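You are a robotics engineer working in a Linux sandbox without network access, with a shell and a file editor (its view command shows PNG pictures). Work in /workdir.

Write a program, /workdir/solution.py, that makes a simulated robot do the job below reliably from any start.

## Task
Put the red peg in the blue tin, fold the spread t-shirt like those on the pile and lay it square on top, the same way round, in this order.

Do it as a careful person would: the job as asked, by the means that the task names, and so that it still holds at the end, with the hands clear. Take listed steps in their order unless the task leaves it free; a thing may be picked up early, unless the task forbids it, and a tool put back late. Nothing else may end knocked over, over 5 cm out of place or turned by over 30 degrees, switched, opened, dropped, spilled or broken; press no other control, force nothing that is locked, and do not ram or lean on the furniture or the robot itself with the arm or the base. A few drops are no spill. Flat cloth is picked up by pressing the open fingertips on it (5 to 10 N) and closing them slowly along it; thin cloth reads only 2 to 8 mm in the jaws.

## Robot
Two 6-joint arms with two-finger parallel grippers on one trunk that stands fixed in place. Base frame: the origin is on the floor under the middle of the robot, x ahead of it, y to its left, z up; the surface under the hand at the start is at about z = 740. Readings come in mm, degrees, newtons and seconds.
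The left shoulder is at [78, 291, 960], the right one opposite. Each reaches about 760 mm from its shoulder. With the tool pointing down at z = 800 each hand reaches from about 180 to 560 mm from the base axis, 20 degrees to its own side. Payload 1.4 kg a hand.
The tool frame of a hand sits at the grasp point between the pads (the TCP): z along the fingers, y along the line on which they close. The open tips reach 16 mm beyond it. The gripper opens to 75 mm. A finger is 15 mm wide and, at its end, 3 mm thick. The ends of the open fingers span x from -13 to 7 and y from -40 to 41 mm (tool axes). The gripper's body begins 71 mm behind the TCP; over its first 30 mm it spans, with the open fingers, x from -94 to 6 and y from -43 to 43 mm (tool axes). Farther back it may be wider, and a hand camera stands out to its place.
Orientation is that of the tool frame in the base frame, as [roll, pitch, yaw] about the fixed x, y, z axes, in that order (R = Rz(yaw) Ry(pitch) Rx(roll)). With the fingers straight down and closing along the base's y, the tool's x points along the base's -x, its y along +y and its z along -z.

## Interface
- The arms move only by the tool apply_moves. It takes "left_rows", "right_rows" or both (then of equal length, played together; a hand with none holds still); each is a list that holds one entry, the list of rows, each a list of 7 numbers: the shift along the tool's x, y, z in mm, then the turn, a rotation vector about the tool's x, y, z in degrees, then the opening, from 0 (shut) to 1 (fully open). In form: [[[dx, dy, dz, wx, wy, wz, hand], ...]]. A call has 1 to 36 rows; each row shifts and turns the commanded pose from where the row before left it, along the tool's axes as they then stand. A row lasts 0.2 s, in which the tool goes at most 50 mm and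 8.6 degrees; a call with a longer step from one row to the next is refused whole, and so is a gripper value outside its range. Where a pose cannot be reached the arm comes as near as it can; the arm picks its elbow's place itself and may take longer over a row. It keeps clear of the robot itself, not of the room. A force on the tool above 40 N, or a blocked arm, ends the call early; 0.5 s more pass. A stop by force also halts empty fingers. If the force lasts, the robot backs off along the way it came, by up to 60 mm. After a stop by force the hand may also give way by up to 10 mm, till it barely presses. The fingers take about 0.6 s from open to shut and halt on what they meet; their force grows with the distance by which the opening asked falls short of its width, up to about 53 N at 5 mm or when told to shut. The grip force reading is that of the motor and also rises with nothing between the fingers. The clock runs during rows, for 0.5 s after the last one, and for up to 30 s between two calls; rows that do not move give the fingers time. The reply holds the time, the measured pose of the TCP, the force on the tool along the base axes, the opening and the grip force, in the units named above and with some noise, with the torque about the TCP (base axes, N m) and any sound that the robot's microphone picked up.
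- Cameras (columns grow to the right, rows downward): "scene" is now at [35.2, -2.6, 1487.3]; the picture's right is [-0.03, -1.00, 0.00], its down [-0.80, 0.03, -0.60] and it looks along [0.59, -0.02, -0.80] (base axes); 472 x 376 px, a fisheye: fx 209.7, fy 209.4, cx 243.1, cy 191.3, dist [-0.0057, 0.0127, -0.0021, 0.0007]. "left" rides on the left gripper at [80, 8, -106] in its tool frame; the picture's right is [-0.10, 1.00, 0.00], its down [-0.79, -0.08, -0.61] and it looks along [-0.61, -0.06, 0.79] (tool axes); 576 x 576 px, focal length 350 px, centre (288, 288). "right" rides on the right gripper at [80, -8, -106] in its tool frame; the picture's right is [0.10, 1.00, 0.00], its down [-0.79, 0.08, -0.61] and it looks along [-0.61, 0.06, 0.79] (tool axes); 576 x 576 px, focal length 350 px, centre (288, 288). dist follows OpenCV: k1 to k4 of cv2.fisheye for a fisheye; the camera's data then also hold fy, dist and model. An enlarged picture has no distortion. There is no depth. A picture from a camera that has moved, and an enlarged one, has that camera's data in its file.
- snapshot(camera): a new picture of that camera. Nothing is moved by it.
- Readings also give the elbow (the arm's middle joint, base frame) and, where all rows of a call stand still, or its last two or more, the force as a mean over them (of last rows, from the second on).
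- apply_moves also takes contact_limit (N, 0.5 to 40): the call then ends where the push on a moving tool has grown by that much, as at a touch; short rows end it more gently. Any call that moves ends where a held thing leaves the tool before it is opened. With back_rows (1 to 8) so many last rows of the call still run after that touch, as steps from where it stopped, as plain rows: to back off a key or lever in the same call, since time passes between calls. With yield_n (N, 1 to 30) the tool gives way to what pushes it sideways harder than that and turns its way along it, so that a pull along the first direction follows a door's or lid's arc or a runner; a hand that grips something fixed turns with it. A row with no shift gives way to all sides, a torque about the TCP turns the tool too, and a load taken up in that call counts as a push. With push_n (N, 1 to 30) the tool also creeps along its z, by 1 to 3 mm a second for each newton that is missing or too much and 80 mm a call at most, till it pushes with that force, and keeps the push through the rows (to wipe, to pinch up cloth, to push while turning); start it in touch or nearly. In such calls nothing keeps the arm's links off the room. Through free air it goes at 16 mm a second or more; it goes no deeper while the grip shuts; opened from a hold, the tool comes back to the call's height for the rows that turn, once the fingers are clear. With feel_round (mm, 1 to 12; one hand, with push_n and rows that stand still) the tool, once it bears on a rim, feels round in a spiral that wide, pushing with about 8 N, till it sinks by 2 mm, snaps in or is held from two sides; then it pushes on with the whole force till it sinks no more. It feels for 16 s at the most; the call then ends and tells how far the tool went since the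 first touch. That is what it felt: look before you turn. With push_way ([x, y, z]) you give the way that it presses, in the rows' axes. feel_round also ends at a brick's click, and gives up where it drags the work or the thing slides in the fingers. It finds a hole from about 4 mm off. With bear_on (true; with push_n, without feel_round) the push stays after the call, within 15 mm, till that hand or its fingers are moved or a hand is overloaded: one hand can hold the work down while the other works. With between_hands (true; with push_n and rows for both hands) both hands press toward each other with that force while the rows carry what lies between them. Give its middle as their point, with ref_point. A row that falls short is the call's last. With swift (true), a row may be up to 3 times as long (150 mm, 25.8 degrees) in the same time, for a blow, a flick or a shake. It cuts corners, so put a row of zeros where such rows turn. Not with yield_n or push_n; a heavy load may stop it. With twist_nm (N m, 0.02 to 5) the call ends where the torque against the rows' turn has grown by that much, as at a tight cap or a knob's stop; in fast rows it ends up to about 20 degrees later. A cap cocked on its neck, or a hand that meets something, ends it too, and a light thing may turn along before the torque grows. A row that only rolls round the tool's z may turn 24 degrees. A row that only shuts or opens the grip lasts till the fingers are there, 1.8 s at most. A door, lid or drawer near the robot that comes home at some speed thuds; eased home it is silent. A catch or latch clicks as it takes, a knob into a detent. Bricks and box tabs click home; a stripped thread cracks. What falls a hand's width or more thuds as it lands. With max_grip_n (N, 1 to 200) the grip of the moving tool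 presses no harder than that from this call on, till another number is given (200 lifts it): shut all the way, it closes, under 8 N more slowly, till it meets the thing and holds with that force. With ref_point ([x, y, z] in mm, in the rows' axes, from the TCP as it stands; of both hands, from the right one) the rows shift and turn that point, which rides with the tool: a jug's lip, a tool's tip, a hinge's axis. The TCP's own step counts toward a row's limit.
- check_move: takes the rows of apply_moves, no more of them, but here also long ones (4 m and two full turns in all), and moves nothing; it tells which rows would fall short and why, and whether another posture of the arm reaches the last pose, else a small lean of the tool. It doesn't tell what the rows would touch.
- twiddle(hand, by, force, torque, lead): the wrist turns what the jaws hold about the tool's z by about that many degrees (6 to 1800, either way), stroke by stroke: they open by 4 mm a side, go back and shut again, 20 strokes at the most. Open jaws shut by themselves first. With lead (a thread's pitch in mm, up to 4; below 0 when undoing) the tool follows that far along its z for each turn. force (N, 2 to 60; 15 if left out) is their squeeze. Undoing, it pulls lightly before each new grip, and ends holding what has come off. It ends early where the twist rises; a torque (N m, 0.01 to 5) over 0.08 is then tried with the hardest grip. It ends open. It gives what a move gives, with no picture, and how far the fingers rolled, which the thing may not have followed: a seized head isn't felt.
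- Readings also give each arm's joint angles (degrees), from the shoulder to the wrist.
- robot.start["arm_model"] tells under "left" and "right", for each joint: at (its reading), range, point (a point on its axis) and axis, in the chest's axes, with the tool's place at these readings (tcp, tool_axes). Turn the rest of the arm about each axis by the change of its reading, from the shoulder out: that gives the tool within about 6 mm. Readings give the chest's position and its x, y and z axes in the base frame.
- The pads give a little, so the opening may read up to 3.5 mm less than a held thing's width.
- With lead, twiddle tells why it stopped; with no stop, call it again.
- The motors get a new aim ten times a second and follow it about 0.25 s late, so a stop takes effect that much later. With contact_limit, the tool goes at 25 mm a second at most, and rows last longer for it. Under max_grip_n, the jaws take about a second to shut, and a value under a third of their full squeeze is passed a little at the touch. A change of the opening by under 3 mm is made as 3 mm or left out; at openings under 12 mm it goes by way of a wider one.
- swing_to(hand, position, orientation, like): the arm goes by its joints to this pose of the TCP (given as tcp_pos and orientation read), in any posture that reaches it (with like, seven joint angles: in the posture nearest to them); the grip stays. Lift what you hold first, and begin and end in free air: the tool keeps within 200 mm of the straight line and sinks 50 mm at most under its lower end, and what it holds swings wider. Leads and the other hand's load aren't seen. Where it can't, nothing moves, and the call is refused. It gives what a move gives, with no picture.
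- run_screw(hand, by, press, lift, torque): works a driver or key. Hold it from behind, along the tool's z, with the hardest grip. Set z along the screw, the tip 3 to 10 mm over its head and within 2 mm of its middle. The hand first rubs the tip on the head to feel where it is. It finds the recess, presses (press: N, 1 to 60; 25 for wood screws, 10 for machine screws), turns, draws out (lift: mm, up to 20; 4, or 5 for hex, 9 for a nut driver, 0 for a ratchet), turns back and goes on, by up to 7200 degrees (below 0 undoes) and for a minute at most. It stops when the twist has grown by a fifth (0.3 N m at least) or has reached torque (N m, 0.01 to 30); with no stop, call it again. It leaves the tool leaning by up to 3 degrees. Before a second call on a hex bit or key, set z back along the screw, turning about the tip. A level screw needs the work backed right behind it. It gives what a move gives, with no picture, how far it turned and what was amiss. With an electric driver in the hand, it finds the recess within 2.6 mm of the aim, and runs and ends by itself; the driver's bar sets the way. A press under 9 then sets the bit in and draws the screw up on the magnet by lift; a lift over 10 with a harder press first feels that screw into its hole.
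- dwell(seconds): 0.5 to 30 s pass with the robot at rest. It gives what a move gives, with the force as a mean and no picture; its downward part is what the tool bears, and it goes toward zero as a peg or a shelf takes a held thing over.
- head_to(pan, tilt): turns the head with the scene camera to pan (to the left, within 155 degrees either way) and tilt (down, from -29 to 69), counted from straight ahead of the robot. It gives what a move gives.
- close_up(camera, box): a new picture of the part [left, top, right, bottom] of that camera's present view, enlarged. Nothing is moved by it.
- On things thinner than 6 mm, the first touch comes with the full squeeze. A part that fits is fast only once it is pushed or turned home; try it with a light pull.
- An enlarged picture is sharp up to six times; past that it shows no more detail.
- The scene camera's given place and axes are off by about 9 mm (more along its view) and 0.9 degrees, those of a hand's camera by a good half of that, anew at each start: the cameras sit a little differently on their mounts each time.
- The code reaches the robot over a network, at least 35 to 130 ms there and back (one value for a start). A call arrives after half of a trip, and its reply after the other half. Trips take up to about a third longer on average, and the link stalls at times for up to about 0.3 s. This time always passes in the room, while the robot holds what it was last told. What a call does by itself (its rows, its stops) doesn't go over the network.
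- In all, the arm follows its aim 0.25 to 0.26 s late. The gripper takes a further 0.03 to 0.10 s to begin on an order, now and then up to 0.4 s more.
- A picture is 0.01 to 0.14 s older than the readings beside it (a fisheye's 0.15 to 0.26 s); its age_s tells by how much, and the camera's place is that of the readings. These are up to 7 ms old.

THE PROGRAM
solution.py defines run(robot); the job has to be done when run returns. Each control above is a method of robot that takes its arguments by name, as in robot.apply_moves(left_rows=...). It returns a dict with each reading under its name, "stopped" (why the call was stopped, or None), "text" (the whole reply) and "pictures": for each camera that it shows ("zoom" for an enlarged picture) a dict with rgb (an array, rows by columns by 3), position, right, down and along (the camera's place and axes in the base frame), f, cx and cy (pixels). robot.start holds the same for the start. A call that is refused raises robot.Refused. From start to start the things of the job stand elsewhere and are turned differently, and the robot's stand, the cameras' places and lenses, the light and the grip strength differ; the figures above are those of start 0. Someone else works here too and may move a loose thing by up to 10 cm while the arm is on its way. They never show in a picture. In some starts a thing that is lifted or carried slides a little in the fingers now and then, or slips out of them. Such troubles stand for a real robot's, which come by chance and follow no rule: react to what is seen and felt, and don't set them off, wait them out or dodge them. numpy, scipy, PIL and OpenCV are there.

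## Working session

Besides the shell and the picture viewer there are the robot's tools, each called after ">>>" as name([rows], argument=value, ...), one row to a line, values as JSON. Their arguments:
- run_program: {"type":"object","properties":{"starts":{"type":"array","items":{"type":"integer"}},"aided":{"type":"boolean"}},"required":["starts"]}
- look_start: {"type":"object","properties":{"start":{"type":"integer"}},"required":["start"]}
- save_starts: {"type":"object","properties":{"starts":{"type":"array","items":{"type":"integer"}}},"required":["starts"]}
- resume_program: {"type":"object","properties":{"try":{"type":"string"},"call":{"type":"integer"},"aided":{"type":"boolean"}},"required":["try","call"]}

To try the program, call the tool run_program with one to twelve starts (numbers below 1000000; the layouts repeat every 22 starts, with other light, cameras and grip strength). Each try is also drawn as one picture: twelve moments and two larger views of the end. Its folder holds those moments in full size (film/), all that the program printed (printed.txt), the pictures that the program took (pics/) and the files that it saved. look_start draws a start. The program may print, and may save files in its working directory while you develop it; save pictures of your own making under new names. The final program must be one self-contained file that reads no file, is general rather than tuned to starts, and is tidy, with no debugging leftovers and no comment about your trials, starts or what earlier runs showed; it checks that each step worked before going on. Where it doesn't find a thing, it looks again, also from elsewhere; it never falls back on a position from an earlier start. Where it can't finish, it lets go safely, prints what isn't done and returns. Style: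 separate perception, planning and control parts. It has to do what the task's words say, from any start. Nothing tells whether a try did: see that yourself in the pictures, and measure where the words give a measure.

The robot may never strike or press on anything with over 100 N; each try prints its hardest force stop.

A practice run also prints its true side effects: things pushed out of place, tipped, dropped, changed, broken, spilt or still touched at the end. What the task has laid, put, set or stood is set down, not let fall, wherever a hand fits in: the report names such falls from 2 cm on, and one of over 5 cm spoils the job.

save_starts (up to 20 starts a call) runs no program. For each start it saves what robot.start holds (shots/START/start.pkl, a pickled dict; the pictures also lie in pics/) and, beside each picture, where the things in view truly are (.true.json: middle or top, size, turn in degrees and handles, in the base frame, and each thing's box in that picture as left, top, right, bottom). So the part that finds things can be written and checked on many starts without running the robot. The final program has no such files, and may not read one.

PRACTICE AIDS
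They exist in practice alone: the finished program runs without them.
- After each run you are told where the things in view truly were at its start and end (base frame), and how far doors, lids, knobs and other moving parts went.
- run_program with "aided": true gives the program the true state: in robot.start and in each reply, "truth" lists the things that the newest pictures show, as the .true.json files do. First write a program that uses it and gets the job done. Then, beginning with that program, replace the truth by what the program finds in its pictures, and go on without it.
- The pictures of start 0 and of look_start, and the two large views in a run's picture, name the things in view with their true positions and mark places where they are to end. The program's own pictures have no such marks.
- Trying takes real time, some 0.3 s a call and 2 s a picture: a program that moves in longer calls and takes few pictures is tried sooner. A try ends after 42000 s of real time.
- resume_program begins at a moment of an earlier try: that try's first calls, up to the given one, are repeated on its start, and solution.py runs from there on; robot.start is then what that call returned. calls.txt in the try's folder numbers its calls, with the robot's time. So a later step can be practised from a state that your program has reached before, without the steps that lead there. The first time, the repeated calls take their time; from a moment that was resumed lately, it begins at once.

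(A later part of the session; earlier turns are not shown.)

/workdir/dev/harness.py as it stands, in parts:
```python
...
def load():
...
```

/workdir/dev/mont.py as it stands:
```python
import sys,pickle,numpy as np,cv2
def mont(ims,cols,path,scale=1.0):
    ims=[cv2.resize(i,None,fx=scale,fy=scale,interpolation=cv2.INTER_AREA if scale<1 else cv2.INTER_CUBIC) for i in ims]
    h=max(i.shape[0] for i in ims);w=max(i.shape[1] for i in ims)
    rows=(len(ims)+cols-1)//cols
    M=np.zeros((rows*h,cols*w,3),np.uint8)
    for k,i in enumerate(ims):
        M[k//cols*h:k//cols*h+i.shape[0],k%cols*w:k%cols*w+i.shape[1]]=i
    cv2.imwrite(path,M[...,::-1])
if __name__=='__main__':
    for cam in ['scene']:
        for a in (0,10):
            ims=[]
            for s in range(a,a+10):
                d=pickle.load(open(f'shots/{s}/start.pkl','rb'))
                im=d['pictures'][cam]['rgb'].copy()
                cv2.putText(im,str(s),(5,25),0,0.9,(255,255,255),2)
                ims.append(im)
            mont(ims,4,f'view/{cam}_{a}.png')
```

```bash
cd /workdir; cat dev/src/40_control.py dev/src/50_job.py
```

```text
# ======================================================================
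# Control
# ======================================================================

class Rig:
    """Moves the hands along paths of true poses, making up for the joints' errors."""

    # How far a joint trails its command: so many degrees, and more for each N m of load.
    DRAG = np.array([0.2, 0.1, 0.1, 0.7, 0.35, 1.4])
    DRAG_PER_LOAD = np.array([0.0, 0.12, 0.12, 0.6, 0.0, 0.0])

    def __init__(self, robot):
        self.robot, self.reading = robot, robot.start
        self.arms = {hand: Arm(robot.start, hand) for hand in HANDS}
        self.aim = {hand: self.joints(hand) for hand in HANDS}      # true joint angles
        self.command = {hand: self.arms[hand].pose(self.aim[hand]) for hand in HANDS}
        self.sense = {hand: np.zeros(6) for hand in HANDS}          # of each joint's last motion
        self.opening = {hand: min(self.gap(hand), FULL_OPENING) for hand in HANDS}

    def call(self, name, **arguments):
        reply = getattr(self.robot, name)(**arguments)
        if "left_tcp_pos" in reply:
            self.reading = reply
        return reply

    def joints(self, hand):
        return np.array(self.reading[hand + "_joint angles"], float)[Arm.USED]

    def true_joints(self, hand):
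        return self.joints(hand) + self.arms[hand].error(self.joints(hand))

    def pose(self, hand):
        return self.arms[hand].pose(self.true_joints(hand))

    def aimed(self, hand):
        return self.arms[hand].pose(self.aim[hand])

    def gap(self, hand):
        return self.reading[hand + "_finger_gap"]

    def anchor(self, hand, pose=None):
        """Send a free hand to an absolute pose, after which its command is known exactly."""
        arm = self.arms[hand]
        aim = self.aim[hand] if pose is None else arm.solve(pose)[0]
        joints = aim - arm.error(aim)
        command = arm.pose(joints)
        self.call("swing_to", hand=hand, like=np.insert(joints, 2, 0).tolist(),
                  position=(command.tip - command.axes @ FINGERTIPS).tolist(),
                  orientation=Rotation.from_matrix(command.axes).as_euler("xyz", degrees=True).tolist())
        self.sense[hand] = np.clip((joints - self.joints(hand)) / self.drag(hand, aim), -1, 1)
        self.aim[hand], self.command[hand] = aim, command

    def drag(self, hand, joints):
        return self.DRAG + self.DRAG_PER_LOAD * abs(self.arms[hand].loads(joints))

    def commands(self, hand, aims):
        """The joint commands that bring an arm to these true angles, one after the other."""
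        arm, sense, senses = self.arms[hand], self.sense[hand], []
        for step in np.diff(aims, axis=0, prepend=self.aim[hand][None]):
            sense = np.clip(sense + step / 0.25, -1, 1)
            senses.append(sense)
        joints = aims - arm.error(aims) + np.array(senses) * self.drag(hand, aims)
        return np.clip(joints, arm.limits[:, 0], arm.limits[:, 1]), sense

    def rows(self, aims, openings):
        """Rows for joint paths of equal length, split where a step would be too long."""
        paths, senses, pieces = {}, {}, 1
        for hand, path in aims.items():
            joints, senses[hand] = self.commands(hand, path)
            joints = np.r_[[self.arms[hand].solve(self.command[hand])[0]], joints]
            pose = self.arms[hand].pose(joints)
            shift = norm(np.diff(pose.tip, axis=0))
            twist = norm(turn_vector(inverse(pose.axes[:-1]) @ pose.axes[1:]))
            pieces = np.maximum(pieces, np.ceil(np.maximum(shift / 45, twist / 8.2))).astype(int)
            paths[hand] = np.c_[joints, np.r_[self.opening[hand], openings[hand]]]
        marks = np.concatenate([i + np.arange(1, n + 1) / n for i, n in enumerate(pieces)])
        rows, ends = {}, {}
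        for hand, path in paths.items():
            path = np.stack([np.interp(marks, np.arange(len(path)), c) for c in path.T], 1)
            pose, last = self.arms[hand].pose(path[:, :6]), self.command[hand]
            axes = np.r_[[last.axes], pose.axes]
            centres = np.r_[[last.tip], pose.tip] - axes @ FINGERTIPS
            back = inverse(axes[:-1])
            rows[hand] = np.c_[apply(back, np.diff(centres, axis=0)), turn_vector(back @ axes[1:]),
                               np.clip(path[:, 6] / FULL_OPENING, 0, 1)]
            ends[hand] = Pose(pose.tip[-1], pose.axes[-1]), senses[hand]
        return rows, ends

    def play(self, aims, opening=None, **options):
        """Run the arms through true joint angles, a row each; opening in mm, one or one a row."""
        count = len(next(iter(aims.values())))
        openings = {hand: np.broadcast_to(self.opening[hand] if opening is None else opening, count)
                    for hand in aims}
        rows, ends = self.rows(aims, openings)
        for first in range(0, len(next(iter(rows.values()))), 36):
            reply = self.call("apply_moves", **options, **{
                hand + "_rows": [part[first:first + 36].tolist()] for hand, part in rows.items()})
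            short = [line for line in reply["text"].splitlines() if "out of reach" in line]
            if reply["stopped"] or short:
                for hand in aims:
                    self.aim[hand] = self.true_joints(hand)
                    self.command[hand] = self.arms[hand].pose(self.joints(hand))
                raise Trouble("a move ended early: " + (reply["stopped"] or short[0]))
        for hand in aims:
            self.command[hand], self.sense[hand] = ends[hand]
            self.aim[hand], self.opening[hand] = aims[hand][-1], openings[hand][-1]

    def solve(self, paths):
        aims = {}
        for hand, path in paths.items():
            aims[hand], margin = self.arms[hand].solve(path)
            if np.min(margin) < -1:
                raise Trouble(f"the {hand} hand cannot reach where it should go")
        return aims

    def follow(self, paths, opening=None, **options):
        self.play(self.solve(paths), opening, **options)

    def shift(self, offsets, rows, opening=None, **options):
        """Move hands straight by these offsets in so many rows."""
        shares = np.arange(1, rows + 1)[:, None] / rows
        poses = {hand: self.aimed(hand) for hand in offsets}
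        self.follow({hand: Pose(pose.tip + shares * offsets[hand], np.stack([pose.axes] * rows))
                     for hand, pose in poses.items()}, opening, **options)

    def travel(self, goals, opening=None, rows=2):
        """Move hands to poses in so many rows or more, never lower than the start or the goal."""
        ends = self.solve(goals)
        rows = max(rows, *(int(np.ceil(abs(end - self.aim[hand]).max() / 6)) for hand, end in ends.items()))
        shares = np.arange(1, rows + 1)[:, None] / rows
        aims = {}
        for hand, end in ends.items():
            path = self.arms[hand].pose(self.aim[hand] + shares * (end - self.aim[hand]))
            floor = min(self.aimed(hand).tip[2], goals[hand].tip[2])
            aims[hand] = self.arms[hand].solve(path._replace(
                tip=at_height(path.tip, np.maximum(path.tip[:, 2], floor))))[0]
        self.play(aims, opening)

    def settle(self, hands, tolerance=2.0):
        """Nudge free hands until their fingertips are over the places aimed at."""
        goals = {hand: self.aim[hand] for hand in hands}
        nudges = {hand: np.zeros(6) for hand in hands}
        for _ in range(3):
            off = [hand for hand in hands
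                   if norm((self.pose(hand).tip - self.arms[hand].pose(goals[hand]).tip)[:2]) > tolerance]
            if not off:
                break
            for hand in off:
                nudges[hand] += 0.8 * (goals[hand] - self.true_joints(hand))
            self.play({hand: (goals[hand] + nudges[hand])[None] for hand in off})


class Eyes:
    """Takes pictures and places their cameras where the calibration found them."""

    def __init__(self, rig):
        self.rig = rig
        self.scene_error = np.zeros(6)
        self.shifts = {hand: np.zeros(3) for hand in HANDS}
        self.mounts = {hand: np.eye(3) for hand in HANDS}
        self.fisheye = None

    def aim_head(self, pan, tilt):
        self.rig.call("head_to", pan=pan, tilt=tilt)
        self.fisheye = self.rig.call("snapshot", camera="scene")["pictures"]["scene"]

    def scene(self, points, margin=8):
        """An enlarged view of the part of the scene that holds these points."""
        pixels = fisheye_pixels(self.fisheye, points)
        middle, half = (pixels.max(0) + pixels.min(0)) / 2, np.ptp(pixels, axis=0).max() / 2 + margin
        size = np.array(self.fisheye["rgb"].shape[1::-1])
        box = np.r_[np.clip(middle - max(half, 30), 0, size), np.clip(middle + max(half, 30), 0, size)]
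        view = View(self.rig.call("close_up", camera="scene", box=box.astype(int).tolist())["pictures"]["zoom"])
        return self.corrected(view)

    def corrected(self, view):
        view.origin = view.origin + self.scene_error[:3]
        view.axes = turn(self.scene_error[3:]) @ view.axes
        return view

    def shot(self, hand):
        """A hand's picture with its camera as given."""
        view = View(self.rig.call("snapshot", camera=hand)["pictures"][hand])
        joints = self.rig.joints(hand)
        read = self.rig.arms[hand].pose(joints)
        return Shot(joints, (view.origin - read.tip) @ read.axes, read.axes.T @ view.axes, view)

    def hand(self, hand):
        shot, pose = self.shot(hand), self.rig.pose(hand)
        axes = pose.axes @ self.mounts[hand]
        shot.view.origin = pose.tip + axes @ (shot.origin + self.shifts[hand])
        shot.view.axes = axes @ shot.axes
        return shot.view



# ======================================================================
# The job
# ======================================================================

WORK_AREA = np.array([[x, y, TABLE_Z] for x in (180, 850) for y in (-800, 450)], float)
HOVER = 25.0            # the fingertips' height over a place before they go down on it
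PRESS_DEPTH = 11.0      # aiming so far under the cloth presses on it with 5 to 10 N


def around(points, margin):
    """The corners of a level box that holds the points with a margin."""
    low, high = points.min(0) - margin, points.max(0) + margin
    return np.array([[x, y, points[0, 2]] for x in (low[0], high[0]) for y in (low[1], high[1])])


class Job:
    def __init__(self, robot):
        self.rig = Rig(robot)
        self.eyes, self.arms = Eyes(self.rig), self.rig.arms

    # ---- moves that several steps share ----

    def park(self, *hands):
        self.rig.travel({hand: park_pose(self.arms[hand]) for hand in hands or HANDS})

    def hover(self, paths, opening):
        """Bring the fingertips just over the starts of these paths, one hand after the other."""
        starts = {hand: part(path, 0) for hand, path in paths.items()}
        for hand in sorted(starts, reverse=True):
            self.rig.travel({hand: above(self.arms[hand], starts[hand], 65)}, opening)
        self.rig.travel({hand: above(self.arms[hand], pose, HOVER) for hand, pose in starts.items()})
        self.rig.settle(list(paths))
        note("hover", {hand: self.rig.pose(hand).tip - raised(pose, 25).tip for hand, pose in starts.items()})

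    def press(self, paths, depth):
        self.rig.travel({hand: raised(part(path, 0), -depth) for hand, path in paths.items()}, rows=3)
        note("pressed", {hand: (self.rig.pose(hand).tip - self.rig.aimed(hand).tip, self.rig.reading[hand + "_contact_force"][2]) for hand in paths})

    def pinch(self, paths, opening, depth=PRESS_DEPTH):
        """Pinch the cloth at the starts of the paths, and lift it as far as their third rows."""
        self.press(paths, depth)
        closing = np.r_[0.75, 0.5, 0.25, np.zeros(6)] * opening
        moves = {}
        for hand, path in paths.items():
            moves[hand] = part(path, np.r_[np.zeros(7, int), 1, 2])
            moves[hand].tip[:7, 2] -= depth + 0.3 * np.arange(1, 8)
        self.rig.follow(moves, closing)
        note("pinched", {hand: (self.rig.pose(hand).tip - self.rig.aimed(hand).tip, self.rig.gap(hand)) for hand in paths})

    def carry(self, paths, stops, watch):
        """Follow the paths on from the pinch, and make sure at each stop that the cloth is still held."""
        for first, last in zip((3, *stops), (*stops, None)):
            self.rig.follow({hand: part(path, np.s_[first:last]) for hand, path in paths.items()})
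            note("carried", {hand: (self.rig.pose(hand).tip - self.rig.aimed(hand).tip, self.rig.gap(hand)) for hand in paths})
            peek(self, watch)

    def let_go(self, hands, away):
        """Open the fingers a little and draw them out of the cloth."""
        moves = {}
        for hand in hands:
            pose = self.rig.aimed(hand)
            back = np.array([0, 0, 0, 0, 0.3, 0.65, 1])[:, None]
            tips = pose.tip + back * (away - 30 * pose.axes[:, 2]) + back ** 2 * 25 * UP
            moves[hand] = Pose(tips, np.stack([pose.axes] * len(tips)))
            moves[hand].tip[:4, 2] += 0.3 * np.arange(1, 5)
        self.rig.follow(moves, 20)

    # ---- getting to know the scene ----

    def get_ready(self):
        rig, eyes = self.rig, self.eyes
        eyes.aim_head(-15, 58)
        for hand in HANDS:
            rig.anchor(hand, park_pose(self.arms[hand]))
        wide = eyes.scene(WORK_AREA)
        table = find_table(wide)
        rough = wide.on_level(cloth_borders(wide, table)[0], CLOTH_Z)
        scene = eyes.scene(rough)
        border = smoothed(cloth_borders(scene, table)[0])
        self.trace_shirt(scene, border)
        shots = {}
        for hand in HANDS:
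            shots[hand] = [eyes.shot(hand)]
            for pose in survey_poses(self.arms[hand], self.shirt, self.spread, shots[hand][0]):
                rig.travel({hand: pose}, FULL_OPENING)
                rig.call("dwell", seconds=0.5)
                shots[hand].append(eyes.shot(hand))
            self.park(hand)
            eyes.shifts[hand] = fingertip_shift(shots[hand], rig.gap(hand))
        eyes.scene_error, eyes.mounts, misfit = calibrate(self.arms, shots, eyes.shifts, scene, border)
        note("calibrated", misfit, eyes.scene_error, eyes.shifts, [a.offset for a in self.arms.values()])
        for hand in HANDS:
            rig.aim[hand] = rig.true_joints(hand)
        self.trace_shirt(eyes.corrected(scene), border)
        self.print_at = self.spread.local(scene.on_level(find_print(scene, border), CLOTH_Z))
        self.table = find_table(eyes.corrected(wide))
        self.tin = find_tin(wide, wide.covered_by(self.table))
        self.pile = self.measure_pile(wide.on_level(cloth_borders(wide, self.table)[1], TABLE_Z + 30))
        s = self.shirt
        note("shirt", self.spread, s.length, s.half_width, s.half_span, self.print_at, "tin", self.tin, "pile", self.pile, slab_middle(self.pile))

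    def trace_shirt(self, view, border):
        points = view.on_level(border, CLOTH_Z)
        self.spread = shirt_frame(points)
        self.shirt = Shirt(self.spread.local(points))

    def measure_pile(self, rough):
        """The pile's top shirt; its print gives its height, from two cameras, and its way round."""
        scene = self.eyes.scene(rough, 10)
        border = border_near(scene, rough.mean(0))
        pixel = find_print(scene, border)
        guess = scene.on_level(pixel, TABLE_Z + 40)
        self.rig.travel({"right": lookout(self.arms["right"], guess, 260)})
        self.rig.call("dwell", seconds=0.5)
        view = self.eyes.hand("right")
        self.park("right")
        middle = crossing([(scene, pixel), (view, find_print(view, border_near(view, guess, 5000)))])
        note("print", guess, middle)
        along = rough_block(scene.on_level(border, middle[2]), 0).frame.heading
        slabs = [fit_slab(scene, border, wrap(along + 90 * k), middle[2]) for k in range(4)]
        return min(slabs, key=lambda slab: norm(
            slab.frame.local(middle) - [slab.length, 0] - self.print_at + [self.shirt.length, 0]))

    def look_at(self, slab):
        """A folded shirt as it lies now, near where it was known to be."""
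        view = self.eyes.scene(around(slab_corners(slab), 40))
        border = border_near(view, slab_middle(slab))
        found = fit_slab(view, border, slab.frame.heading, slab.top)
        note("slab", found, "print", found.frame.local(view.on_level(find_print(view, border), slab.top)))
        return found

    def room(self):
        return Room(Outline(self.table), self.tin, Outline(slab_corners(self.pile)))

    # ---- the peg ----

    def off_prints(self, view):
        inner = self.spread.point(*(self.shirt.outline.points * [1, 0.55]).T)
        return view.covered_by(self.table) & ~view.covered_by(inner) & ~view.covered_by(slab_corners(self.pile))

    def peg_to_tin(self):
        rig, eyes, hand = self.rig, self.eyes, "left"
        view = eyes.scene(WORK_AREA * [1, 0.7, 1] + [0, 150, 0])
        peg = find_peg(view, self.off_prints(view))
        for height in (90, 35):
            take, put = plan_peg(self.arms[hand], peg, self.tin)
            rig.travel({hand: raised(take, height)}, 50)
            view = eyes.hand(hand)
            seen = find_peg(view, self.off_prints(view))
            note("peg", peg, "->", seen)
            peg = seen or peg
        take, put = plan_peg(self.arms[hand], peg, self.tin)
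        rig.travel({hand: raised(take, 28)})
        rig.settle([hand])
        rig.shift({hand: -28 * UP}, 3)
        note("at peg", rig.pose(hand).tip - take.tip)
        rig.shift({hand: 0 * UP}, 1, 0, max_grip_n=20)
        held = rig.gap(hand)
        rig.shift({hand: 90 * UP}, 3)
        for height in (90, 55):
            rig.travel({hand: raised(put, height)})
            view = eyes.hand(hand)
            self.tin = find_tin(view, view.covered_by(self.table), self.tin) or self.tin
            tip = rig.pose(hand).tip
            note("gap", held, rig.gap(hand), "tin", self.tin, "peg", find_peg(view, view.covered_by(around(tip[None], 60)), tip[2] - 4), tip)
            put = put._replace(tip=at_height(self.tin.centre, put.tip[2]))
        rig.travel({hand: raised(put, 50)})
        rig.settle([hand])
        rig.shift({hand: -50 * UP}, 4)
        note("at tin", rig.pose(hand).tip - put.tip)
        rig.shift({hand: 0 * UP}, 1, held + 14, max_grip_n=200)
        rig.shift({hand: 90 * UP}, 3)
        eyes.hand(hand)

    # ---- the shirt ----

    def find_pinches(self, shape, guess, places, z):
        """The frame of a flat shape near where it should be, and where these places of it lie."""
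        view = self.eyes.scene(guess.point(*shape.outline.points.T), 12)
        edge = view.on_level(view.cloth_edge(800), z)
        frame, share = shape.locate(edge, guess)
        local = {hand: shape.locate(edge, frame, at) for hand, at in places.items()}
        note("located", guess, frame, share, local, places)
        return frame, {hand: local[hand][0].point(*at) for hand, at in places.items()}

    def fold_half(self):
        self.piece = self.shirt.doubled(self.pile.length + EXTRA_LENGTH)
        fold = HalfFold(self.arms, self.shirt, self.piece.length)
        self.spread, pinches = self.find_pinches(self.shirt, self.spread, fold.pinches, CLOTH_Z)
        folds = [SideFold(self.arms, self.piece, self.pile.width + EXTRA_WIDTH, side) for side in SIDES]
        self.side_fold, self.doubled, self.work_place = plan_places(
            fold, folds, self.piece, self.spread, self.pile, self.room())
        paths, stops = fold.paths(self.spread, self.doubled, pinches)
        self.hover(paths, fold.OPENING)
        self.pinch(paths, fold.OPENING)
        self.carry(paths, stops, self.doubled.moved(100))
        self.let_go(HANDS, -10 * toward(self.doubled.heading))
        self.park()
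        peek(self, self.doubled.moved(110), True, 170, 1.8, "piece")

    def slide_pile(self, end, depth):
        paths = {"right": plan_slide(self.arms["right"], self.pile, end)}
        self.hover(paths, FULL_OPENING)
        self.press(paths, depth)
        self.rig.follow({"right": raised(part(paths["right"], np.s_[1:]), -depth)})
        note("slid", self.rig.pose("right").tip - paths["right"].tip[-1], self.rig.reading["right_contact_force"])
        self.rig.travel({"right": above(self.arms["right"], part(paths["right"], -1), 70)}, rows=3)
        self.park("right")
        self.pile = self.pile._replace(frame=end)

    def fetch_pile(self):
        self.home = self.pile.frame
        self.slide_pile(self.work_place, SLIDE_DEPTH)
        self.pile = self.look_at(self.pile)
        note("pile", self.pile, self.work_place)
        peek(self, self.pile.frame.moved(self.pile.length / 2), True, 160, 0.9, "pile", self.pile.top, self.pile)

    def fold_sides(self):
        fold = self.side_fold
        self.doubled, pinches = self.find_pinches(self.piece, self.doubled, fold.pinches, CLOTH_Z + 3)
        target = self.pile.frame.moved((self.pile.length - self.piece.length) / 2)
        paths, stops = fold.paths(self.doubled, target, self.pile.top, pinches)
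        self.hover(paths, fold.OPENING)
        self.pinch(paths, fold.OPENING)
        self.carry(paths, stops, target.moved(110))
        self.let_go(HANDS, 0 * UP)
        self.park()
        self.look_at(self.pile._replace(top=self.pile.top + 15))
        peek(self, self.pile.frame.moved(self.pile.length / 2), True, 160, 0.9, "packet", self.pile.top + 15, self.pile)

    def return_pile(self):
        self.pile = self.pile._replace(top=self.pile.top + 15)
        self.slide_pile(self.home, SLIDE_DEPTH + 4)
        self.look_at(self.pile)
        peek(self, self.pile.frame.moved(self.pile.length / 2), True, 160, 0.9, "final", self.pile.top, self.pile)


EXTRA_WIDTH, EXTRA_LENGTH, SLIDE_DEPTH, SIDES = 6.0, 8.0, 9.0, (1,)
```

```bash
cd /workdir; cat dev/dry.py dev/t2.py dev/show.py; cat runs/013_start9/solution.py; ls runs; cat solution.py
```

```text
"""planner dry run over the layouts, with true places"""
import sys;sys.path.insert(0,'/workdir/dev')
from harness import *
import json
os.chdir('/tmp');m=load();globals().update({k:v for k,v in m.__dict__.items() if not k.startswith('__')});m.note=lambda *a:None
D=pickle.load(open('/workdir/runs/006_start3/cal.pkl','rb'));sc=View(D['scene'][2]);P=sc.on_level(smoothed(cloth_borders(sc,find_table(View(D['scene'][0])))[0]),CLOTH_Z);S0=Shirt(shirt_frame(P).local(P)*1.008)
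KNOWN={2:(449,-505,-19),0:(395,-510,-5),3:(331,-513,0),7:(400,-520,-20),12:(410,-560,15),16:(450,-575,17),17:(490,-610,17),18:(460,-440,-25)}
def layout(s):
    T={}
    for c in ('scene','left','right'):
        for t in json.load(open(f'/workdir/shots/{s}/pics/000_{c}.true.json'))['things']: T[t['name']]=t
    st=pickle.load(open(f'/workdir/shots/{s}/start.pkl','rb'));arms={h:Arm(st,h) for h in HANDS}
    oc=np.array(T['yellow t-shirt']['own_corners']);F=Frame((oc[0]+oc[1])[:2]/2,6.);c=T['yellow t-shirt']['centre']
    p=T.get('folded yellow t-shirt') or dict(centre=KNOWN[s],yaw=KNOWN[s][2]-90)
    pile=Slab(Frame(np.array(p['centre'][:2]),p['yaw']+90).moved(-110),220,179,779,0);tin=Tin(np.array(T['blue tin']['centre'][:2]),50,45)
    table=np.array([[c[0]-263,c[1]-616],[c[0]+487,c[1]-616],[c[0]+487,c[1]+570],[c[0]-263,c[1]+570.]])
    peg=Block(Frame(np.array(T['red peg']['centre'][:2]),T['red peg']['yaw']),72,18,16)
    return arms,S0,F,pile,tin,peg,Room(Outline(table),tin,Outline(slab_corners(pile)))
def leans(arm,path,step=5):
    z=path.axes[...,2];y=path.axes[...,1];return 'm%.0f tilt %s roll %s'%(arm.solve(path)[1].min(),np.int32(np.degrees(np.arccos(-z[...,2]))[::step].round()),np.int32(np.degrees(np.arcsin(y[...,2]))[::step].round()))
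def gap(arms,P): return arms_gap(*[arm_balls(arms[h],arms[h].solve(P[h])[0]) for h in HANDS]).min()
def draw(room,things,text):
    im=np.full((330,560,3),255,np.uint8);f=lambda p:np.int32(np.c_[(400-p[:,1])*.5,(830-p[:,0])*.5])
    for o in (room.table.points,room.pile.points,tin_rims(room.tin)): cv2.polylines(im,[f(o)],True,(0,0,0))
    for p,c in things: cv2.polylines(im,[f(p)],True,c,2)
    cv2.putText(im,text,(5,20),0,.6,(0,0,0),2);return im
if __name__=='__main__':
  V=sys.argv[1]=='v';ims=[]
  for s in map(int,sys.argv[1+V:]):
    arms,S,F,pile,tin,peg,room=layout(s);t=time.time();info=[];m.note=lambda *a:info.append(a)
    piece=S.doubled(228);hf=HalfFold(arms,S,228);sf,D,W=plan_places(hf,[SideFold(arms,piece,185,k) for k in (1,-1)],piece,F,pile,room);t1=time.time()-t
    P,_=hf.paths(F,D,{h:F.point(*a) for h,a in hf.pinches.items()});R=plan_slide(arms['right'],pile,W)
    Q,_=sf.paths(D,W,pile.top,{h:D.point(*a) for h,a in sf.pinches.items()})
    mm=lambda P:[int(arms[h].solve(P[h])[1].min()) for h in HANDS];i=info[0]
    print(s,'side',i[1],'piece',i[2].origin.round(),i[2].heading,'pile',i[3].origin.round(),i[3].heading,'cost',i[4],'margins',mm(P),int(arms['right'].solve(R)[1].min()),mm(Q),'gaps %.0f %.0f'%(gap(arms,P),gap(arms,Q)),'time %.1f %.1f'%(t1,time.time()-t))
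    if V:
        for h in HANDS: print('    half',h,leans(arms[h],P[h],3));print('    side',h,leans(arms[h],Q[h],3))
    ims.append(draw(room,[(D.point(*piece.outline.points.T),(200,160,0)),(slab_corners(pile._replace(frame=W)),(255,0,0)),(D.point(*np.array(list(sf.pinches.values())).T),(0,0,255))],str(s)))
  from mont import mont
  mont(ims,4,'/workdir/view/m.png',0.55)
import sys;sys.path.insert(0,'/workdir/dev')
from harness import *
m=load();j=dry_job(m,'/workdir/runs/012_start156/ck_pegtotin*','/workdir/runs/009_start132/pics/099_zoom')
j.shirt=m.Shirt(j.shirt.outline.points)
print(m.lookout(j.arms['right'],m.slab_middle(j.pile),260),m.lookout(j.arms['right'],np.array([480,-620,780.]),260))
m.Job.look_at=lambda s,slab:slab
m.Job.find_pinches=lambda s,shape,g,pl,z:(g,{h:g.point(*a) for h,a in pl.items()})
m.note=lambda *a:None
j.park();j.fold_half();j.fetch_pile();j.fold_sides();j.return_pile();print(j.rig.robot.n,j.rig.robot.rows)
import sys,cv2
sys.path.insert(0,'/workdir/dev')
from mont import mont
cols=int(sys.argv[1]);scale=float(sys.argv[2])
ims=[]
for p in sys.argv[3:]:
    im=cv2.imread(p)[...,::-1].copy()
    cv2.putText(im,p.split('/')[-1][:-4],(4,18),0,0.55,(255,255,255),2)
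    ims.append(im)
mont(ims,cols,'/workdir/view/m.png',scale)
import sys; sys.path.insert(0,'/workdir/dev')
from harness import *
def run(robot):
    m=load();job,_=begin(m,robot);rig=job.rig;s=start_number()%22;UP=m.UP
    try:
        job.eyes.aim_head(-15,58)
        for h in m.HANDS: rig.anchor(h,m.park_pose(job.arms[h]))
        def truth():
            r=rig.call('snapshot',camera='scene');T=[t for t in r['truth'] if 'folded' in t['name']]
            m.note([(t['name'],t['centre'],t['yaw'],t.get('tilt')) for t in T]);return max(T,key=lambda t:t['centre'][2])
        t=truth();F=m.Frame(np.array(t['centre'][:2]),t['yaw']+90);arm=job.arms['right']
        def stroke(F,v0,v1,z,yaw,pitch,opening=75):
            v=np.linspace(v0,v1,int(abs(v1-v0)/14)+2);tips=F.point(0*v,v,z)
            p=m.hand_path(arm,tips,np.full(len(v),F.heading+yaw),pitch=(pitch,10),roll=(0,3),floor=725)
            m.note('margin',arm.solve(p)[1].min())
            rig.travel({'right':m.above(arm,m.part(p,0),90)},opening);rig.travel({'right':m.part(p,0)},rows=4)
            m.peek(job,F,size=150)
            for part in (np.s_[1:len(v)//2],np.s_[len(v)//2:]):
                rig.follow({'right':m.part(p,part)});m.note('pushed',rig.pose('right').tip-rig.aimed('right').tip,rig.reading['right_contact_force']);truth()
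            m.peek(job,F,size=150)
            rig.travel({'right':m.above(arm,m.part(p,-2),90)},rows=4)
        if s==6: stroke(F,0,100,782-6,0,0)
        else: stroke(F,-125,45,755,-90,0)
        job.park('right');t=truth();m.peek(job,F,True,250,1.,z=780)
        G=m.Frame(np.array(t['centre'][:2]),t['yaw']+90)
        if s==6: stroke(G,0,-100,782-12,0,0)
        elif s==9: stroke(G,125,-45,755,90,-20)
        else: stroke(G,135,-45,757,-90,35)
        job.park('right');truth();m.peek(job,F,True,250,1.,z=780)
    except Exception as e:
        m.note(traceback.format_exc());print('FAILED',repr(e)[:300])
002_start1
003_start0
004_start0
005_start0
005_start22
005_start44
006_start0
006_start1
006_start110
006_start2
006_start22
006_start3
006_start4
006_start44
006_start66
006_start88
007_start132
008_start132
009_start132
009_start133
009_start134
009_start135
009_start141
009_start143
010_start132
011_start132
012_start154
012_start155
012_start156
012_start157
012_start159
012_start160
012_start163
012_start164
012_start165
012_start169
012_start171
012_start173
013_start11
013_start6
013_start9
014_start176
014_start177
014_start178
014_start180
014_start185
014_start187
014_start191
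014_start193
015_start0
015_start22
016_start0
016_start1
import sys; sys.path.insert(0,'/workdir/dev')
from harness import *
def run(robot):
    m=load();job,_=begin(m,robot);rig=job.rig;A=job.arms;rnd=np.random.default_rng(start_number());out=[]
    for h in m.HANDS: rig.anchor(h,m.park_pose(A[h]))
    real,virt=('right','left') if start_number()%2 else ('left','right');S={'left':-1,'right':1}
    def lean(h,F): return m.hand_axes(F.heading,rnd.uniform(-20,45),rnd.uniform(-70,20) if h=='left' else rnd.uniform(-40,70))
    n=0
    while n<16:
        F=m.Frame(np.array([rnd.uniform(350,470),rnd.uniform(-400,-50)]),rnd.uniform(-95,15));z=rnd.uniform(860,1150)
        p=m.Pose(F.point(S[real]*90,0,z),lean(real,F))
        if A[real].solve(p)[1]<3 or m.platform_gap(p)<30: continue
        try: rig.anchor(real,p)
        except robot.Refused: continue
        n+=1;B=m.arm_balls(A[real],rig.joints(real));k=0
        for _ in range(600):
            d=np.linspace(1,0,35);ax=lean(virt,F)
            P=m.Pose(F.point(S[virt]*(rnd.uniform(0,90)+d*rnd.uniform(0,150)),-S[virt]*(d*rnd.uniform(0,200)-rnd.uniform(0,60)),z+rnd.uniform(0,60)),np.stack([ax]*35))
            J,mg=A[virt].solve(P);g=m.arms_gap(m.arm_balls(A[virt],J),B)
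            if mg.min()<3 or m.platform_gap(P).min()<30 or g[0]<70 or g.min()>0: continue
            c=rig.command[virt];axes=np.r_[[c.axes],P.axes];cen=np.r_[[c.tip],P.tip]-axes@m.FINGERTIPS;back=m.inverse(axes[:-1])
            rows=np.c_[m.apply(back,np.diff(cen,axis=0)),m.turn_vector(back@axes[1:]),np.zeros(35)].tolist()
            try: t=robot.check_move(**{virt+'_rows':[rows]})['text']
            except robot.Refused as e: t='refused '+str(e)
            out.append(({virt:J,real:np.stack([rig.joints(real)]*35)},t));k+=1
            if k==6: break
    pickle.dump(out,open('meet.pkl','wb'))
```

```bash
cd /workdir; ls runs/014_start176 runs/014_start176/pics | head -120 | tr '\n' ' '; echo; cut -c1-420 runs/014_start176/log.txt | head -60; cat runs/014_start176/solution.py
```

```text
runs/014_start176: calls.log calls.txt ck_fetchpile_202.1.pkl ck_foldhalf_186.7.pkl ck_getready_123.1.pkl ck_pegtotin_144.7.pkl film film.png log.txt peek01.png peek02.png pics piece.png pile.png printed.txt solution.py  runs/014_start176/pics: 000_left.json 000_left.png 000_right.json 000_right.png 000_scene.json 000_scene.png 002_scene.json 002_scene.png 005_zoom.json 005_zoom.png 006_zoom.json 006_zoom.png 007_left.json 007_left.png 011_left.json 011_left.png 014_left.json 014_left.png 018_left.json 018_left.png 022_left.json 022_left.png 025_left.json 025_left.png 029_left.json 029_left.png 032_left.json 032_left.png 036_left.json 036_left.png 039_left.json 039_left.png 043_left.json 043_left.png 046_left.json 046_left.png 050_left.json 050_left.png 053_right.json 053_right.png 057_right.json 057_right.png 061_right.json 061_right.png 064_right.json 064_right.png 068_right.json 068_right.png 071_right.json 071_right.png 075_right.json 075_right.png 079_right.json 079_right.png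 083_right.json 083_right.png 087_right.json 087_right.png 090_right.json 090_right.png 094_right.json 094_right.png 097_right.json 097_right.png 100_zoom.json 100_zoom.png 103_right.json 103_right.png 107_zoom.json 107_zoom.png 109_left.json 109_left.png 111_left.json 111_left.png 122_left.json 122_left.png 124_left.json 124_left.png 129_left.json 129_left.png 132_zoom.json 132_zoom.png 143_zoom.json 143_zoom.png 146_zoom.json 146_zoom.png 149_zoom.json 149_zoom.png 161_zoom.json 161_zoom.png 162_zoom.json 162_zoom.png 164_zoom.json 164_zoom.png 
t=116.1 w=301 calibrated 0.70 [-9.3 -0.2 12.6  0.3  0.8 -2.3] {l:[-2.2 -5.   0.3] r:[0.7 3.7 2.3]} ([ 1.9 -1.8  0.9 -3.1 -0.7  3.8] [-2.  -1.1  0.3  2.2  1.4  1. ])
t=122.0 w=315 print [ 340.1 -524.   780. ] [ 340.6 -525.5  778.1]
t=122.0 w=315 shirt ([ 262.  -173.8] 3.8) 448.0 166.9 258.5 [285.8   1.7] tin ([431.5 219.3] 50.1 36.7) pile (([ 277.2 -519.9] -7.2) 220.0 182.9 778.1 6.1) [ 386.4 -533.6  778.1]
t=123.1 w=317 checkpoint getready
t=125.3 w=324 peg (([447.8 103.7] 5.6) 64.7 16.6 15.9) -> (([449.7 106.1] 4.6) 70.5 16.0 15.9)
t=126.5 w=328 peg (([449.7 106.1] 4.6) 70.5 16.0 15.9) -> (([449.5 105.5] 4.6) 70.8 15.4 15.8)
t=131.0 w=339 at peg [-3.   0.9  1. ]
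t=137.4 w=360 gap 14.5 14.5 tin ([430.  215.2] 50.8 36.9) peg (([420.3 224.6] -17.0) 45.6 12.1 15.7) [430.6 222.  837.3]
t=138.6 w=365 gap 14.5 14.5 tin ([430.8 213.2] 51.3 37.1) peg (([411.8 219.2] -16.4) 40.6 12.7 15.8) [424.9 216.8 802. ]
t=141.3 w=375 at tin [-2.8 -0.3  0. ]
t=144.7 w=384 checkpoint pegtotin
t=144.7 w=386 located ([ 262.  -173.8] 3.8) ([ 262.2 -173.8] 3.7) 0.83 {l:(([ 262.4 -173.8] 3.7) 1.00) r:(([ 260.9 -173.9] 3.9) 1.00)} {l:(226.9 150.9) r:(226.9 -150.9)}
t=144.7 w=393 places 1 ([462.4   0. ] -90.0) ([ 357.4 -275. ] -25.0) [3.7] 446
t=163.1 w=438 hover {l:[ 1.  -0.4  1.3] r:[-1.3  0.4 -1.4]}
t=164.2 w=457 pressed {l:([ 0.8 -0.9 11.6] 7.1) r:([-0.4  2.1 10.3] 7.5)}
t=167.4 w=617 pinched {l:([ 1.9 -3.8 -1.6] 3.1) r:([ 1.9  2.8 -2.5] 3.4)}
t=173.5 w=788 carried {l:([ -4.9   1.  -13.2] 2.70) r:([ 2.8  1.9 -1.9] 3.1)}
t=177.4 w=901 carried {l:([-3.9 -0.4  2.5] 2.70) r:([ 4.4 -3.  -0. ] 3.1)}
t=186.7 w=953 checkpoint foldhalf
t=191.4 w=963 hover {r:[-0.5  0.5  0.8]}
t=192.6 w=966 pressed {r:([ 2.1 -0.8 10.2] 6.3)}
t=196.8 w=983 slid [ 18.1 -11.4   0.5] (4.1 -2.70 5.1)
t=200.9 w=998 slab (([ 267.6 -260.6] -14.3) 219.1 176.2 778.1 5.1) print [64.4  3. ]
t=200.9 w=998 pile (([ 267.6 -260.6] -14.3) 219.1 176.2 778.1 5.1) ([ 257.7 -228.5] -25.0)
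t=202.1 w=1001 checkpoint fetchpile
t=202.1 w=1002 located ([462.4 114. ] -90.0) ([471.1 118.9] -90.9) 0.36 {l:(([469.7 121.7] -93.1) 0.62) r:(([460.9 116.7] -87.8) 0.48)} {l:(18.0 86.4) r:(190.6 86.4)}
t=216.2 w=1055 hover {l:[-0.5 -0.1  0.2] r:[5.8 1.7 1.7]}
t=217.6 w=1070 pressed {l:([ 1.  -1.2 13.1] 5.3) r:([ 1.4  3.  12.1] 6.5)}
t=221.2 w=1164 pinched {l:([ 0.1 -3.9  0.2] 3.1) r:([-0.5  4.5 -1.4] 3.8)}
t=221.2 w=1164 Traceback (most recent call last):
  File "/workdir/dev/harness.py", line 60, in steps
    getattr(job,n)();save(m,job,n.replace('_',''))
    ~~~~~~~~~~~~~~^^
  File "prog", line 1403, in fold_sides
    self.carry(paths, stops, target.moved(110))
    ~~~~~~~~~~^^^^^^^^^^^^^^^^^^^^^^^^^^^^^^^^^
  File "prog", line 1231, in carry
    self.rig.follow({hand: part(path, np.s_[first:last]) for hand, path in paths.items()})
    ~~~~~~~~~~~~~~~^^^^^^^^^^^^^^^^^^^^^^^^^^^^^^^^^^^^^^^^^^^^^^^^^^^^^^^^^^^^^^^^^^^^^^^
  File "prog", line 1099, in follow
    self.play(self.solve(paths), opening, **options)
              ~~~~~~~~~~^^^^^^^
  File "prog", line 1095, in solve
    raise Trouble(f"the {hand} hand cannot reach where it should go")
prog.Trouble: the left hand cannot reach where it should go

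import sys; sys.path.insert(0,'/workdir/dev')
from harness import *
V={177:dict(TURN_BACK=0),180:dict(LEAN=15),185:dict(DRAG=45),193:dict(OPENING=46,INSET=22)}
def run(robot):
    m=load()
    for k,v in V.get(start_number(),{}).items(): setattr(m.SideFold,k,v)
    steps(m,robot,['get_ready','peg_to_tin','fold_half','fetch_pile','fold_sides','return_pile'])
```

View /workdir/start0/pics/000_scene.png

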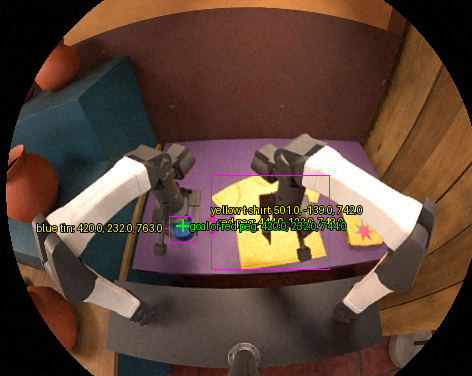

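```bash
cd /workdir; python3 dev/show.py 3 0.8 runs/014_start176/piece.png runs/014_start177/piece.png runs/014_start180/piece.png runs/014_start176/pics/164_zoom.png runs/014_start176/pics/100_zoom.png runs/014_start176/pile.png; cat dev/mont.py; ls runs/014_start*/ck_foldhalf*; for s in 176 177 180 185 187 191 193; do grep -h -E "places|shirt" runs/014_start$s/log.txt | cut -c1-260; done
```

```text
import sys,pickle,numpy as np,cv2
def mont(ims,cols,path,scale=1.0):
    ims=[cv2.resize(i,None,fx=scale,fy=scale,interpolation=cv2.INTER_AREA if scale<1 else cv2.INTER_CUBIC) for i in ims]
    h=max(i.shape[0] for i in ims);w=max(i.shape[1] for i in ims)
    rows=(len(ims)+cols-1)//cols
    M=np.zeros((rows*h,cols*w,3),np.uint8)
    for k,i in enumerate(ims):
        M[k//cols*h:k//cols*h+i.shape[0],k%cols*w:k%cols*w+i.shape[1]]=i
    cv2.imwrite(path,M[...,::-1])
if __name__=='__main__':
    for cam in ['scene']:
        for a in (0,10):
            ims=[]
            for s in range(a,a+10):
                d=pickle.load(open(f'shots/{s}/start.pkl','rb'))
                im=d['pictures'][cam]['rgb'].copy()
                cv2.putText(im,str(s),(5,25),0,0.9,(255,255,255),2)
                ims.append(im)
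            mont(ims,4,f'view/{cam}_{a}.png')
runs/014_start176/ck_foldhalf_186.7.pkl
runs/014_start177/ck_foldhalf_187.5.pkl
runs/014_start180/ck_foldhalf_196.4.pkl
runs/014_start185/ck_foldhalf_206.6.pkl
runs/014_start187/ck_foldhalf_183.8.pkl
runs/014_start191/ck_foldhalf_186.6.pkl
runs/014_start193/ck_foldhalf_184.7.pkl
t=122.0 w=315 shirt ([ 262.  -173.8] 3.8) 448.0 166.9 258.5 [285.8   1.7] tin ([431.5 219.3] 50.1 36.7) pile (([ 277.2 -519.9] -7.2) 220.0 182.9 778.1 6.1) [ 386.4 -533.6  778.1]
t=144.7 w=393 places 1 ([462.4   0. ] -90.0) ([ 357.4 -275. ] -25.0) [3.7] 446
t=122.6 w=314 shirt ([ 256.5 -216.7] 5.8) 444.7 166.6 257.7 [284.    1.6] tin ([545.7 169.9] 48.4 37.3) pile (([ 347.9 -591. ] 14.9) 216.7 189.6 779.3 4.8) [ 452.6 -563.2  779.3]
t=144.3 w=392 places 1 ([459.9 -25. ] -90.0) ([ 384.9 -275. ] -15.0) [4.9] 468
t=127.9 w=334 shirt ([ 317.9 -208.9] 6.5) 448.5 166.6 258.1 [285.8   1.6] tin ([511.3 185.5] 49.7 37.2) pile (([ 364.4 -540.9] -4.7) 222.3 183.8 776.7 7.0) [ 475.2 -549.9  776.7]
t=149.0 w=420 places 1 ([468.1 -25. ] -90.0) ([ 413.1 -275. ] -15.0) [4.3] 383
t=134.4 w=340 shirt ([257.1 -70.9] 4.2) 453.3 168.1 261.0 [289.    1.4] tin ([344.3 267.9] 50.6 28.5) pile (([ 277.5 -433. ] 9.9) 223.4 185.6 770.0 4.5) [ 387.6 -413.8  770. ]
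t=157.0 w=446 places 1 ([456.1   0. ] -90.0) ([ 351.1 -275. ] -25.0) [3.8] 576
t=120.8 w=314 shirt ([ 314.3 -261.7] 6.0) 443.9 165.2 256.1 [283.7   0.7] tin ([509.8 126.5] 49.0 39.3) pile (([ 357.  -537.8] -23.0) 220.7 177.3 775.4 10.5) [ 458.5 -580.8  775.4]
t=143.9 w=397 places 1 ([465.3 -75. ] -90.0) ([ 410.3 -300. ] -15.0) [4.4] 225
t=122.8 w=311 shirt ([ 318.3 -214.3] 5.8) 449.2 167.6 259.3 [287.4   1. ] tin ([521.  174.6] 50.9 37.3) pile (([ 375.9 -577.2] -3.0) 222.1 186.7 779.7 7.5) [ 486.8 -583.1  779.7]
t=143.5 w=390 places 1 ([467.7 -25. ] -90.0) ([ 412.7 -275. ] -5.0) [4.6] 345
t=120.1 w=333 shirt ([ 313.4 -267.9] 4.2) 444.9 166.3 257.7 [283.8   1.5] tin ([509.3 140.4] 48.4 38.7) pile (([ 368.9 -631.9] 8.4) 217.6 190.4 778.2 4.9) [ 476.6 -616.   778.2]
t=143.3 w=422 places 1 ([465.5 -50. ] -90.0) ([ 410.5 -300. ] -5.0) [5.1] 262
```

View /workdir/view/m.png

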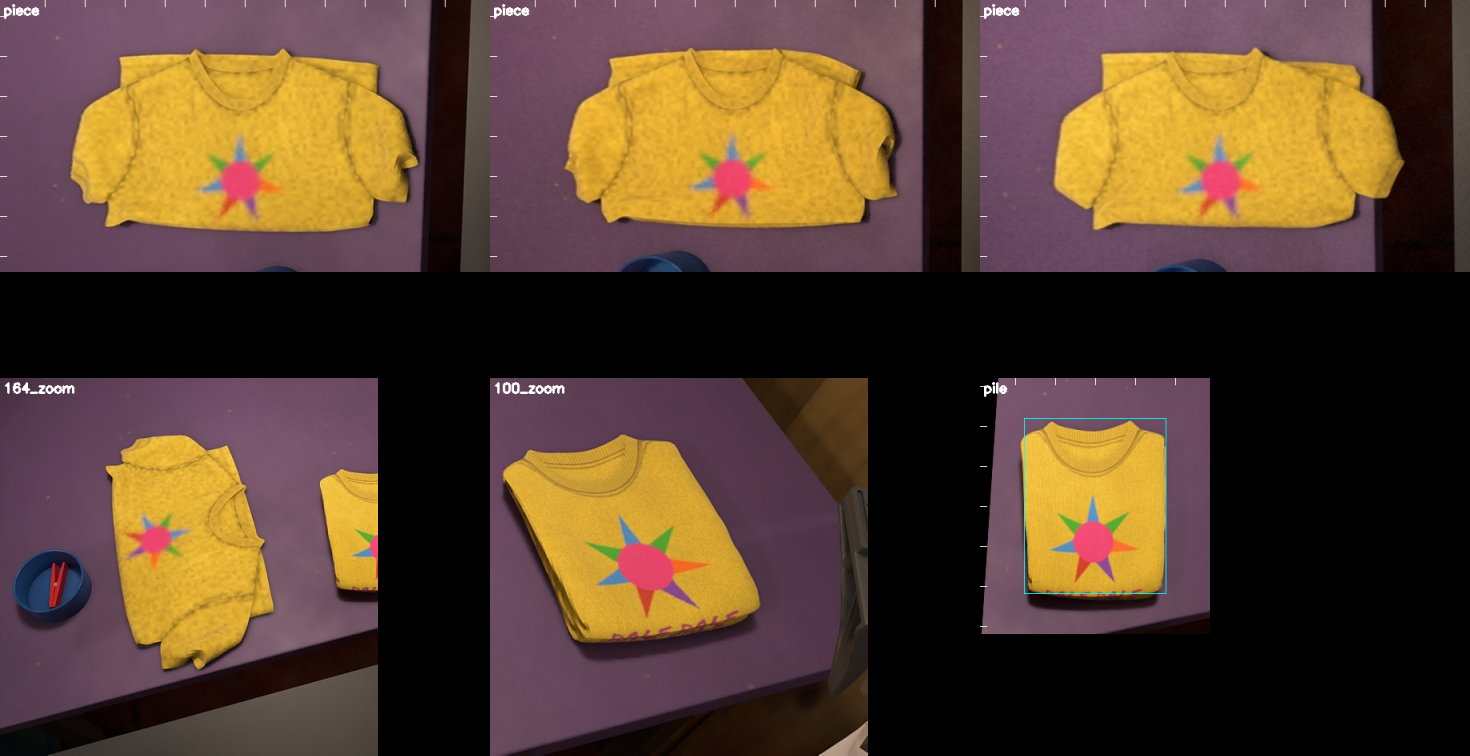

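```bash
cd /workdir; python3 - <<'E'
import json,glob
for s in range(20):
    T={}
    for c in ('scene','left','right'):
        for t in json.load(open(f'shots/{s}/pics/000_{c}.true.json'))['things']:
            T[(t['name'],round(t['centre'][2]))]=t
    print(s,[(k[0][:8],[round(v) for v in t['centre']],round(t['yaw']+90)) for k,t in T.items() if 'fold' in k[0]], [[round(v) for v in t['centre'][:2]] for k,t in T.items() if k[0] in('yellow t-shirt','blue tin','red peg')])
E
cut -c1-300 runs/013_start11/log.txt | head -20; cat runs/014_start176/pics/164_zoom.json; python3 -c "
import cv2;print(cv2.imread('runs/014_start176/pics/164_zoom.png').shape)"
```

```text
t=4.5 w=12 ((folded yellow t-shirt (469.0 -583.0 771.0) -112.0 0) (folded yellow t-shirt (474.0 -590.0 750.0) -115.0 0))
t=4.5 w=12 margin 10.5
t=11.8 w=29 pushed [ -3.8 -11.2  -0.3] (1.50 -3.0 0.90)
t=11.8 w=31 ((folded yellow t-shirt (494.0 -549.0 750.0) -112.0 0) (folded yellow t-shirt (488.0 -540.0 771.0) -110.0 0))
t=14.0 w=60 pushed [-2.1 -6.9 -3.8] (6.0 -5.5 -0.90)
t=14.0 w=64 ((folded yellow t-shirt (527.0 -463.0 750.0) -111.0 0) (folded yellow t-shirt (522.0 -454.0 771.0) -110.0 0))
t=19.8 w=88 ((folded yellow t-shirt (522.0 -454.0 771.0) -110.0 0) (folded yellow t-shirt (527.0 -462.0 750.0) -111.0 0))
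t=19.8 w=89 margin 7.8
t=28.9 w=142 pushed [ 2.4 10.3 -1.6] (7.5 1.50 0.60)
t=28.9 w=146 ((folded yellow t-shirt (519.0 -491.0 750.0) -111.0 0) (folded yellow t-shirt (507.0 -490.0 771.0) -111.0 0))
t=31.1 w=190 pushed [10.3 11.4  7.5] (7.0 1.10 -0.20)
t=31.1 w=194 ((folded yellow t-shirt (501.0 -569.0 750.0) -107.0 0) (folded yellow t-shirt (484.0 -575.0 771.0) -112.0 0))
t=37.6 w=235 ((folded yellow t-shirt (483.0 -577.0 771.0) -112.0 0) (folded yellow t-shirt (500.0 -570.0 750.0) -107.0 0))
{"position": [27.0, -19.5, 1481.0], "right": [-0.2586, -0.966, 0.0], "down": [-0.8198, 0.2195, -0.5288], "along": [0.5108, -0.1368, -0.8487], "f": 667.2, "cx": 359.0, "cy": 173.3, "age_s": 0.243}(472, 472, 3)Traceback (most recent call last):
  File "<stdin>", line 6, in <module>
KeyError: 'centre'
```

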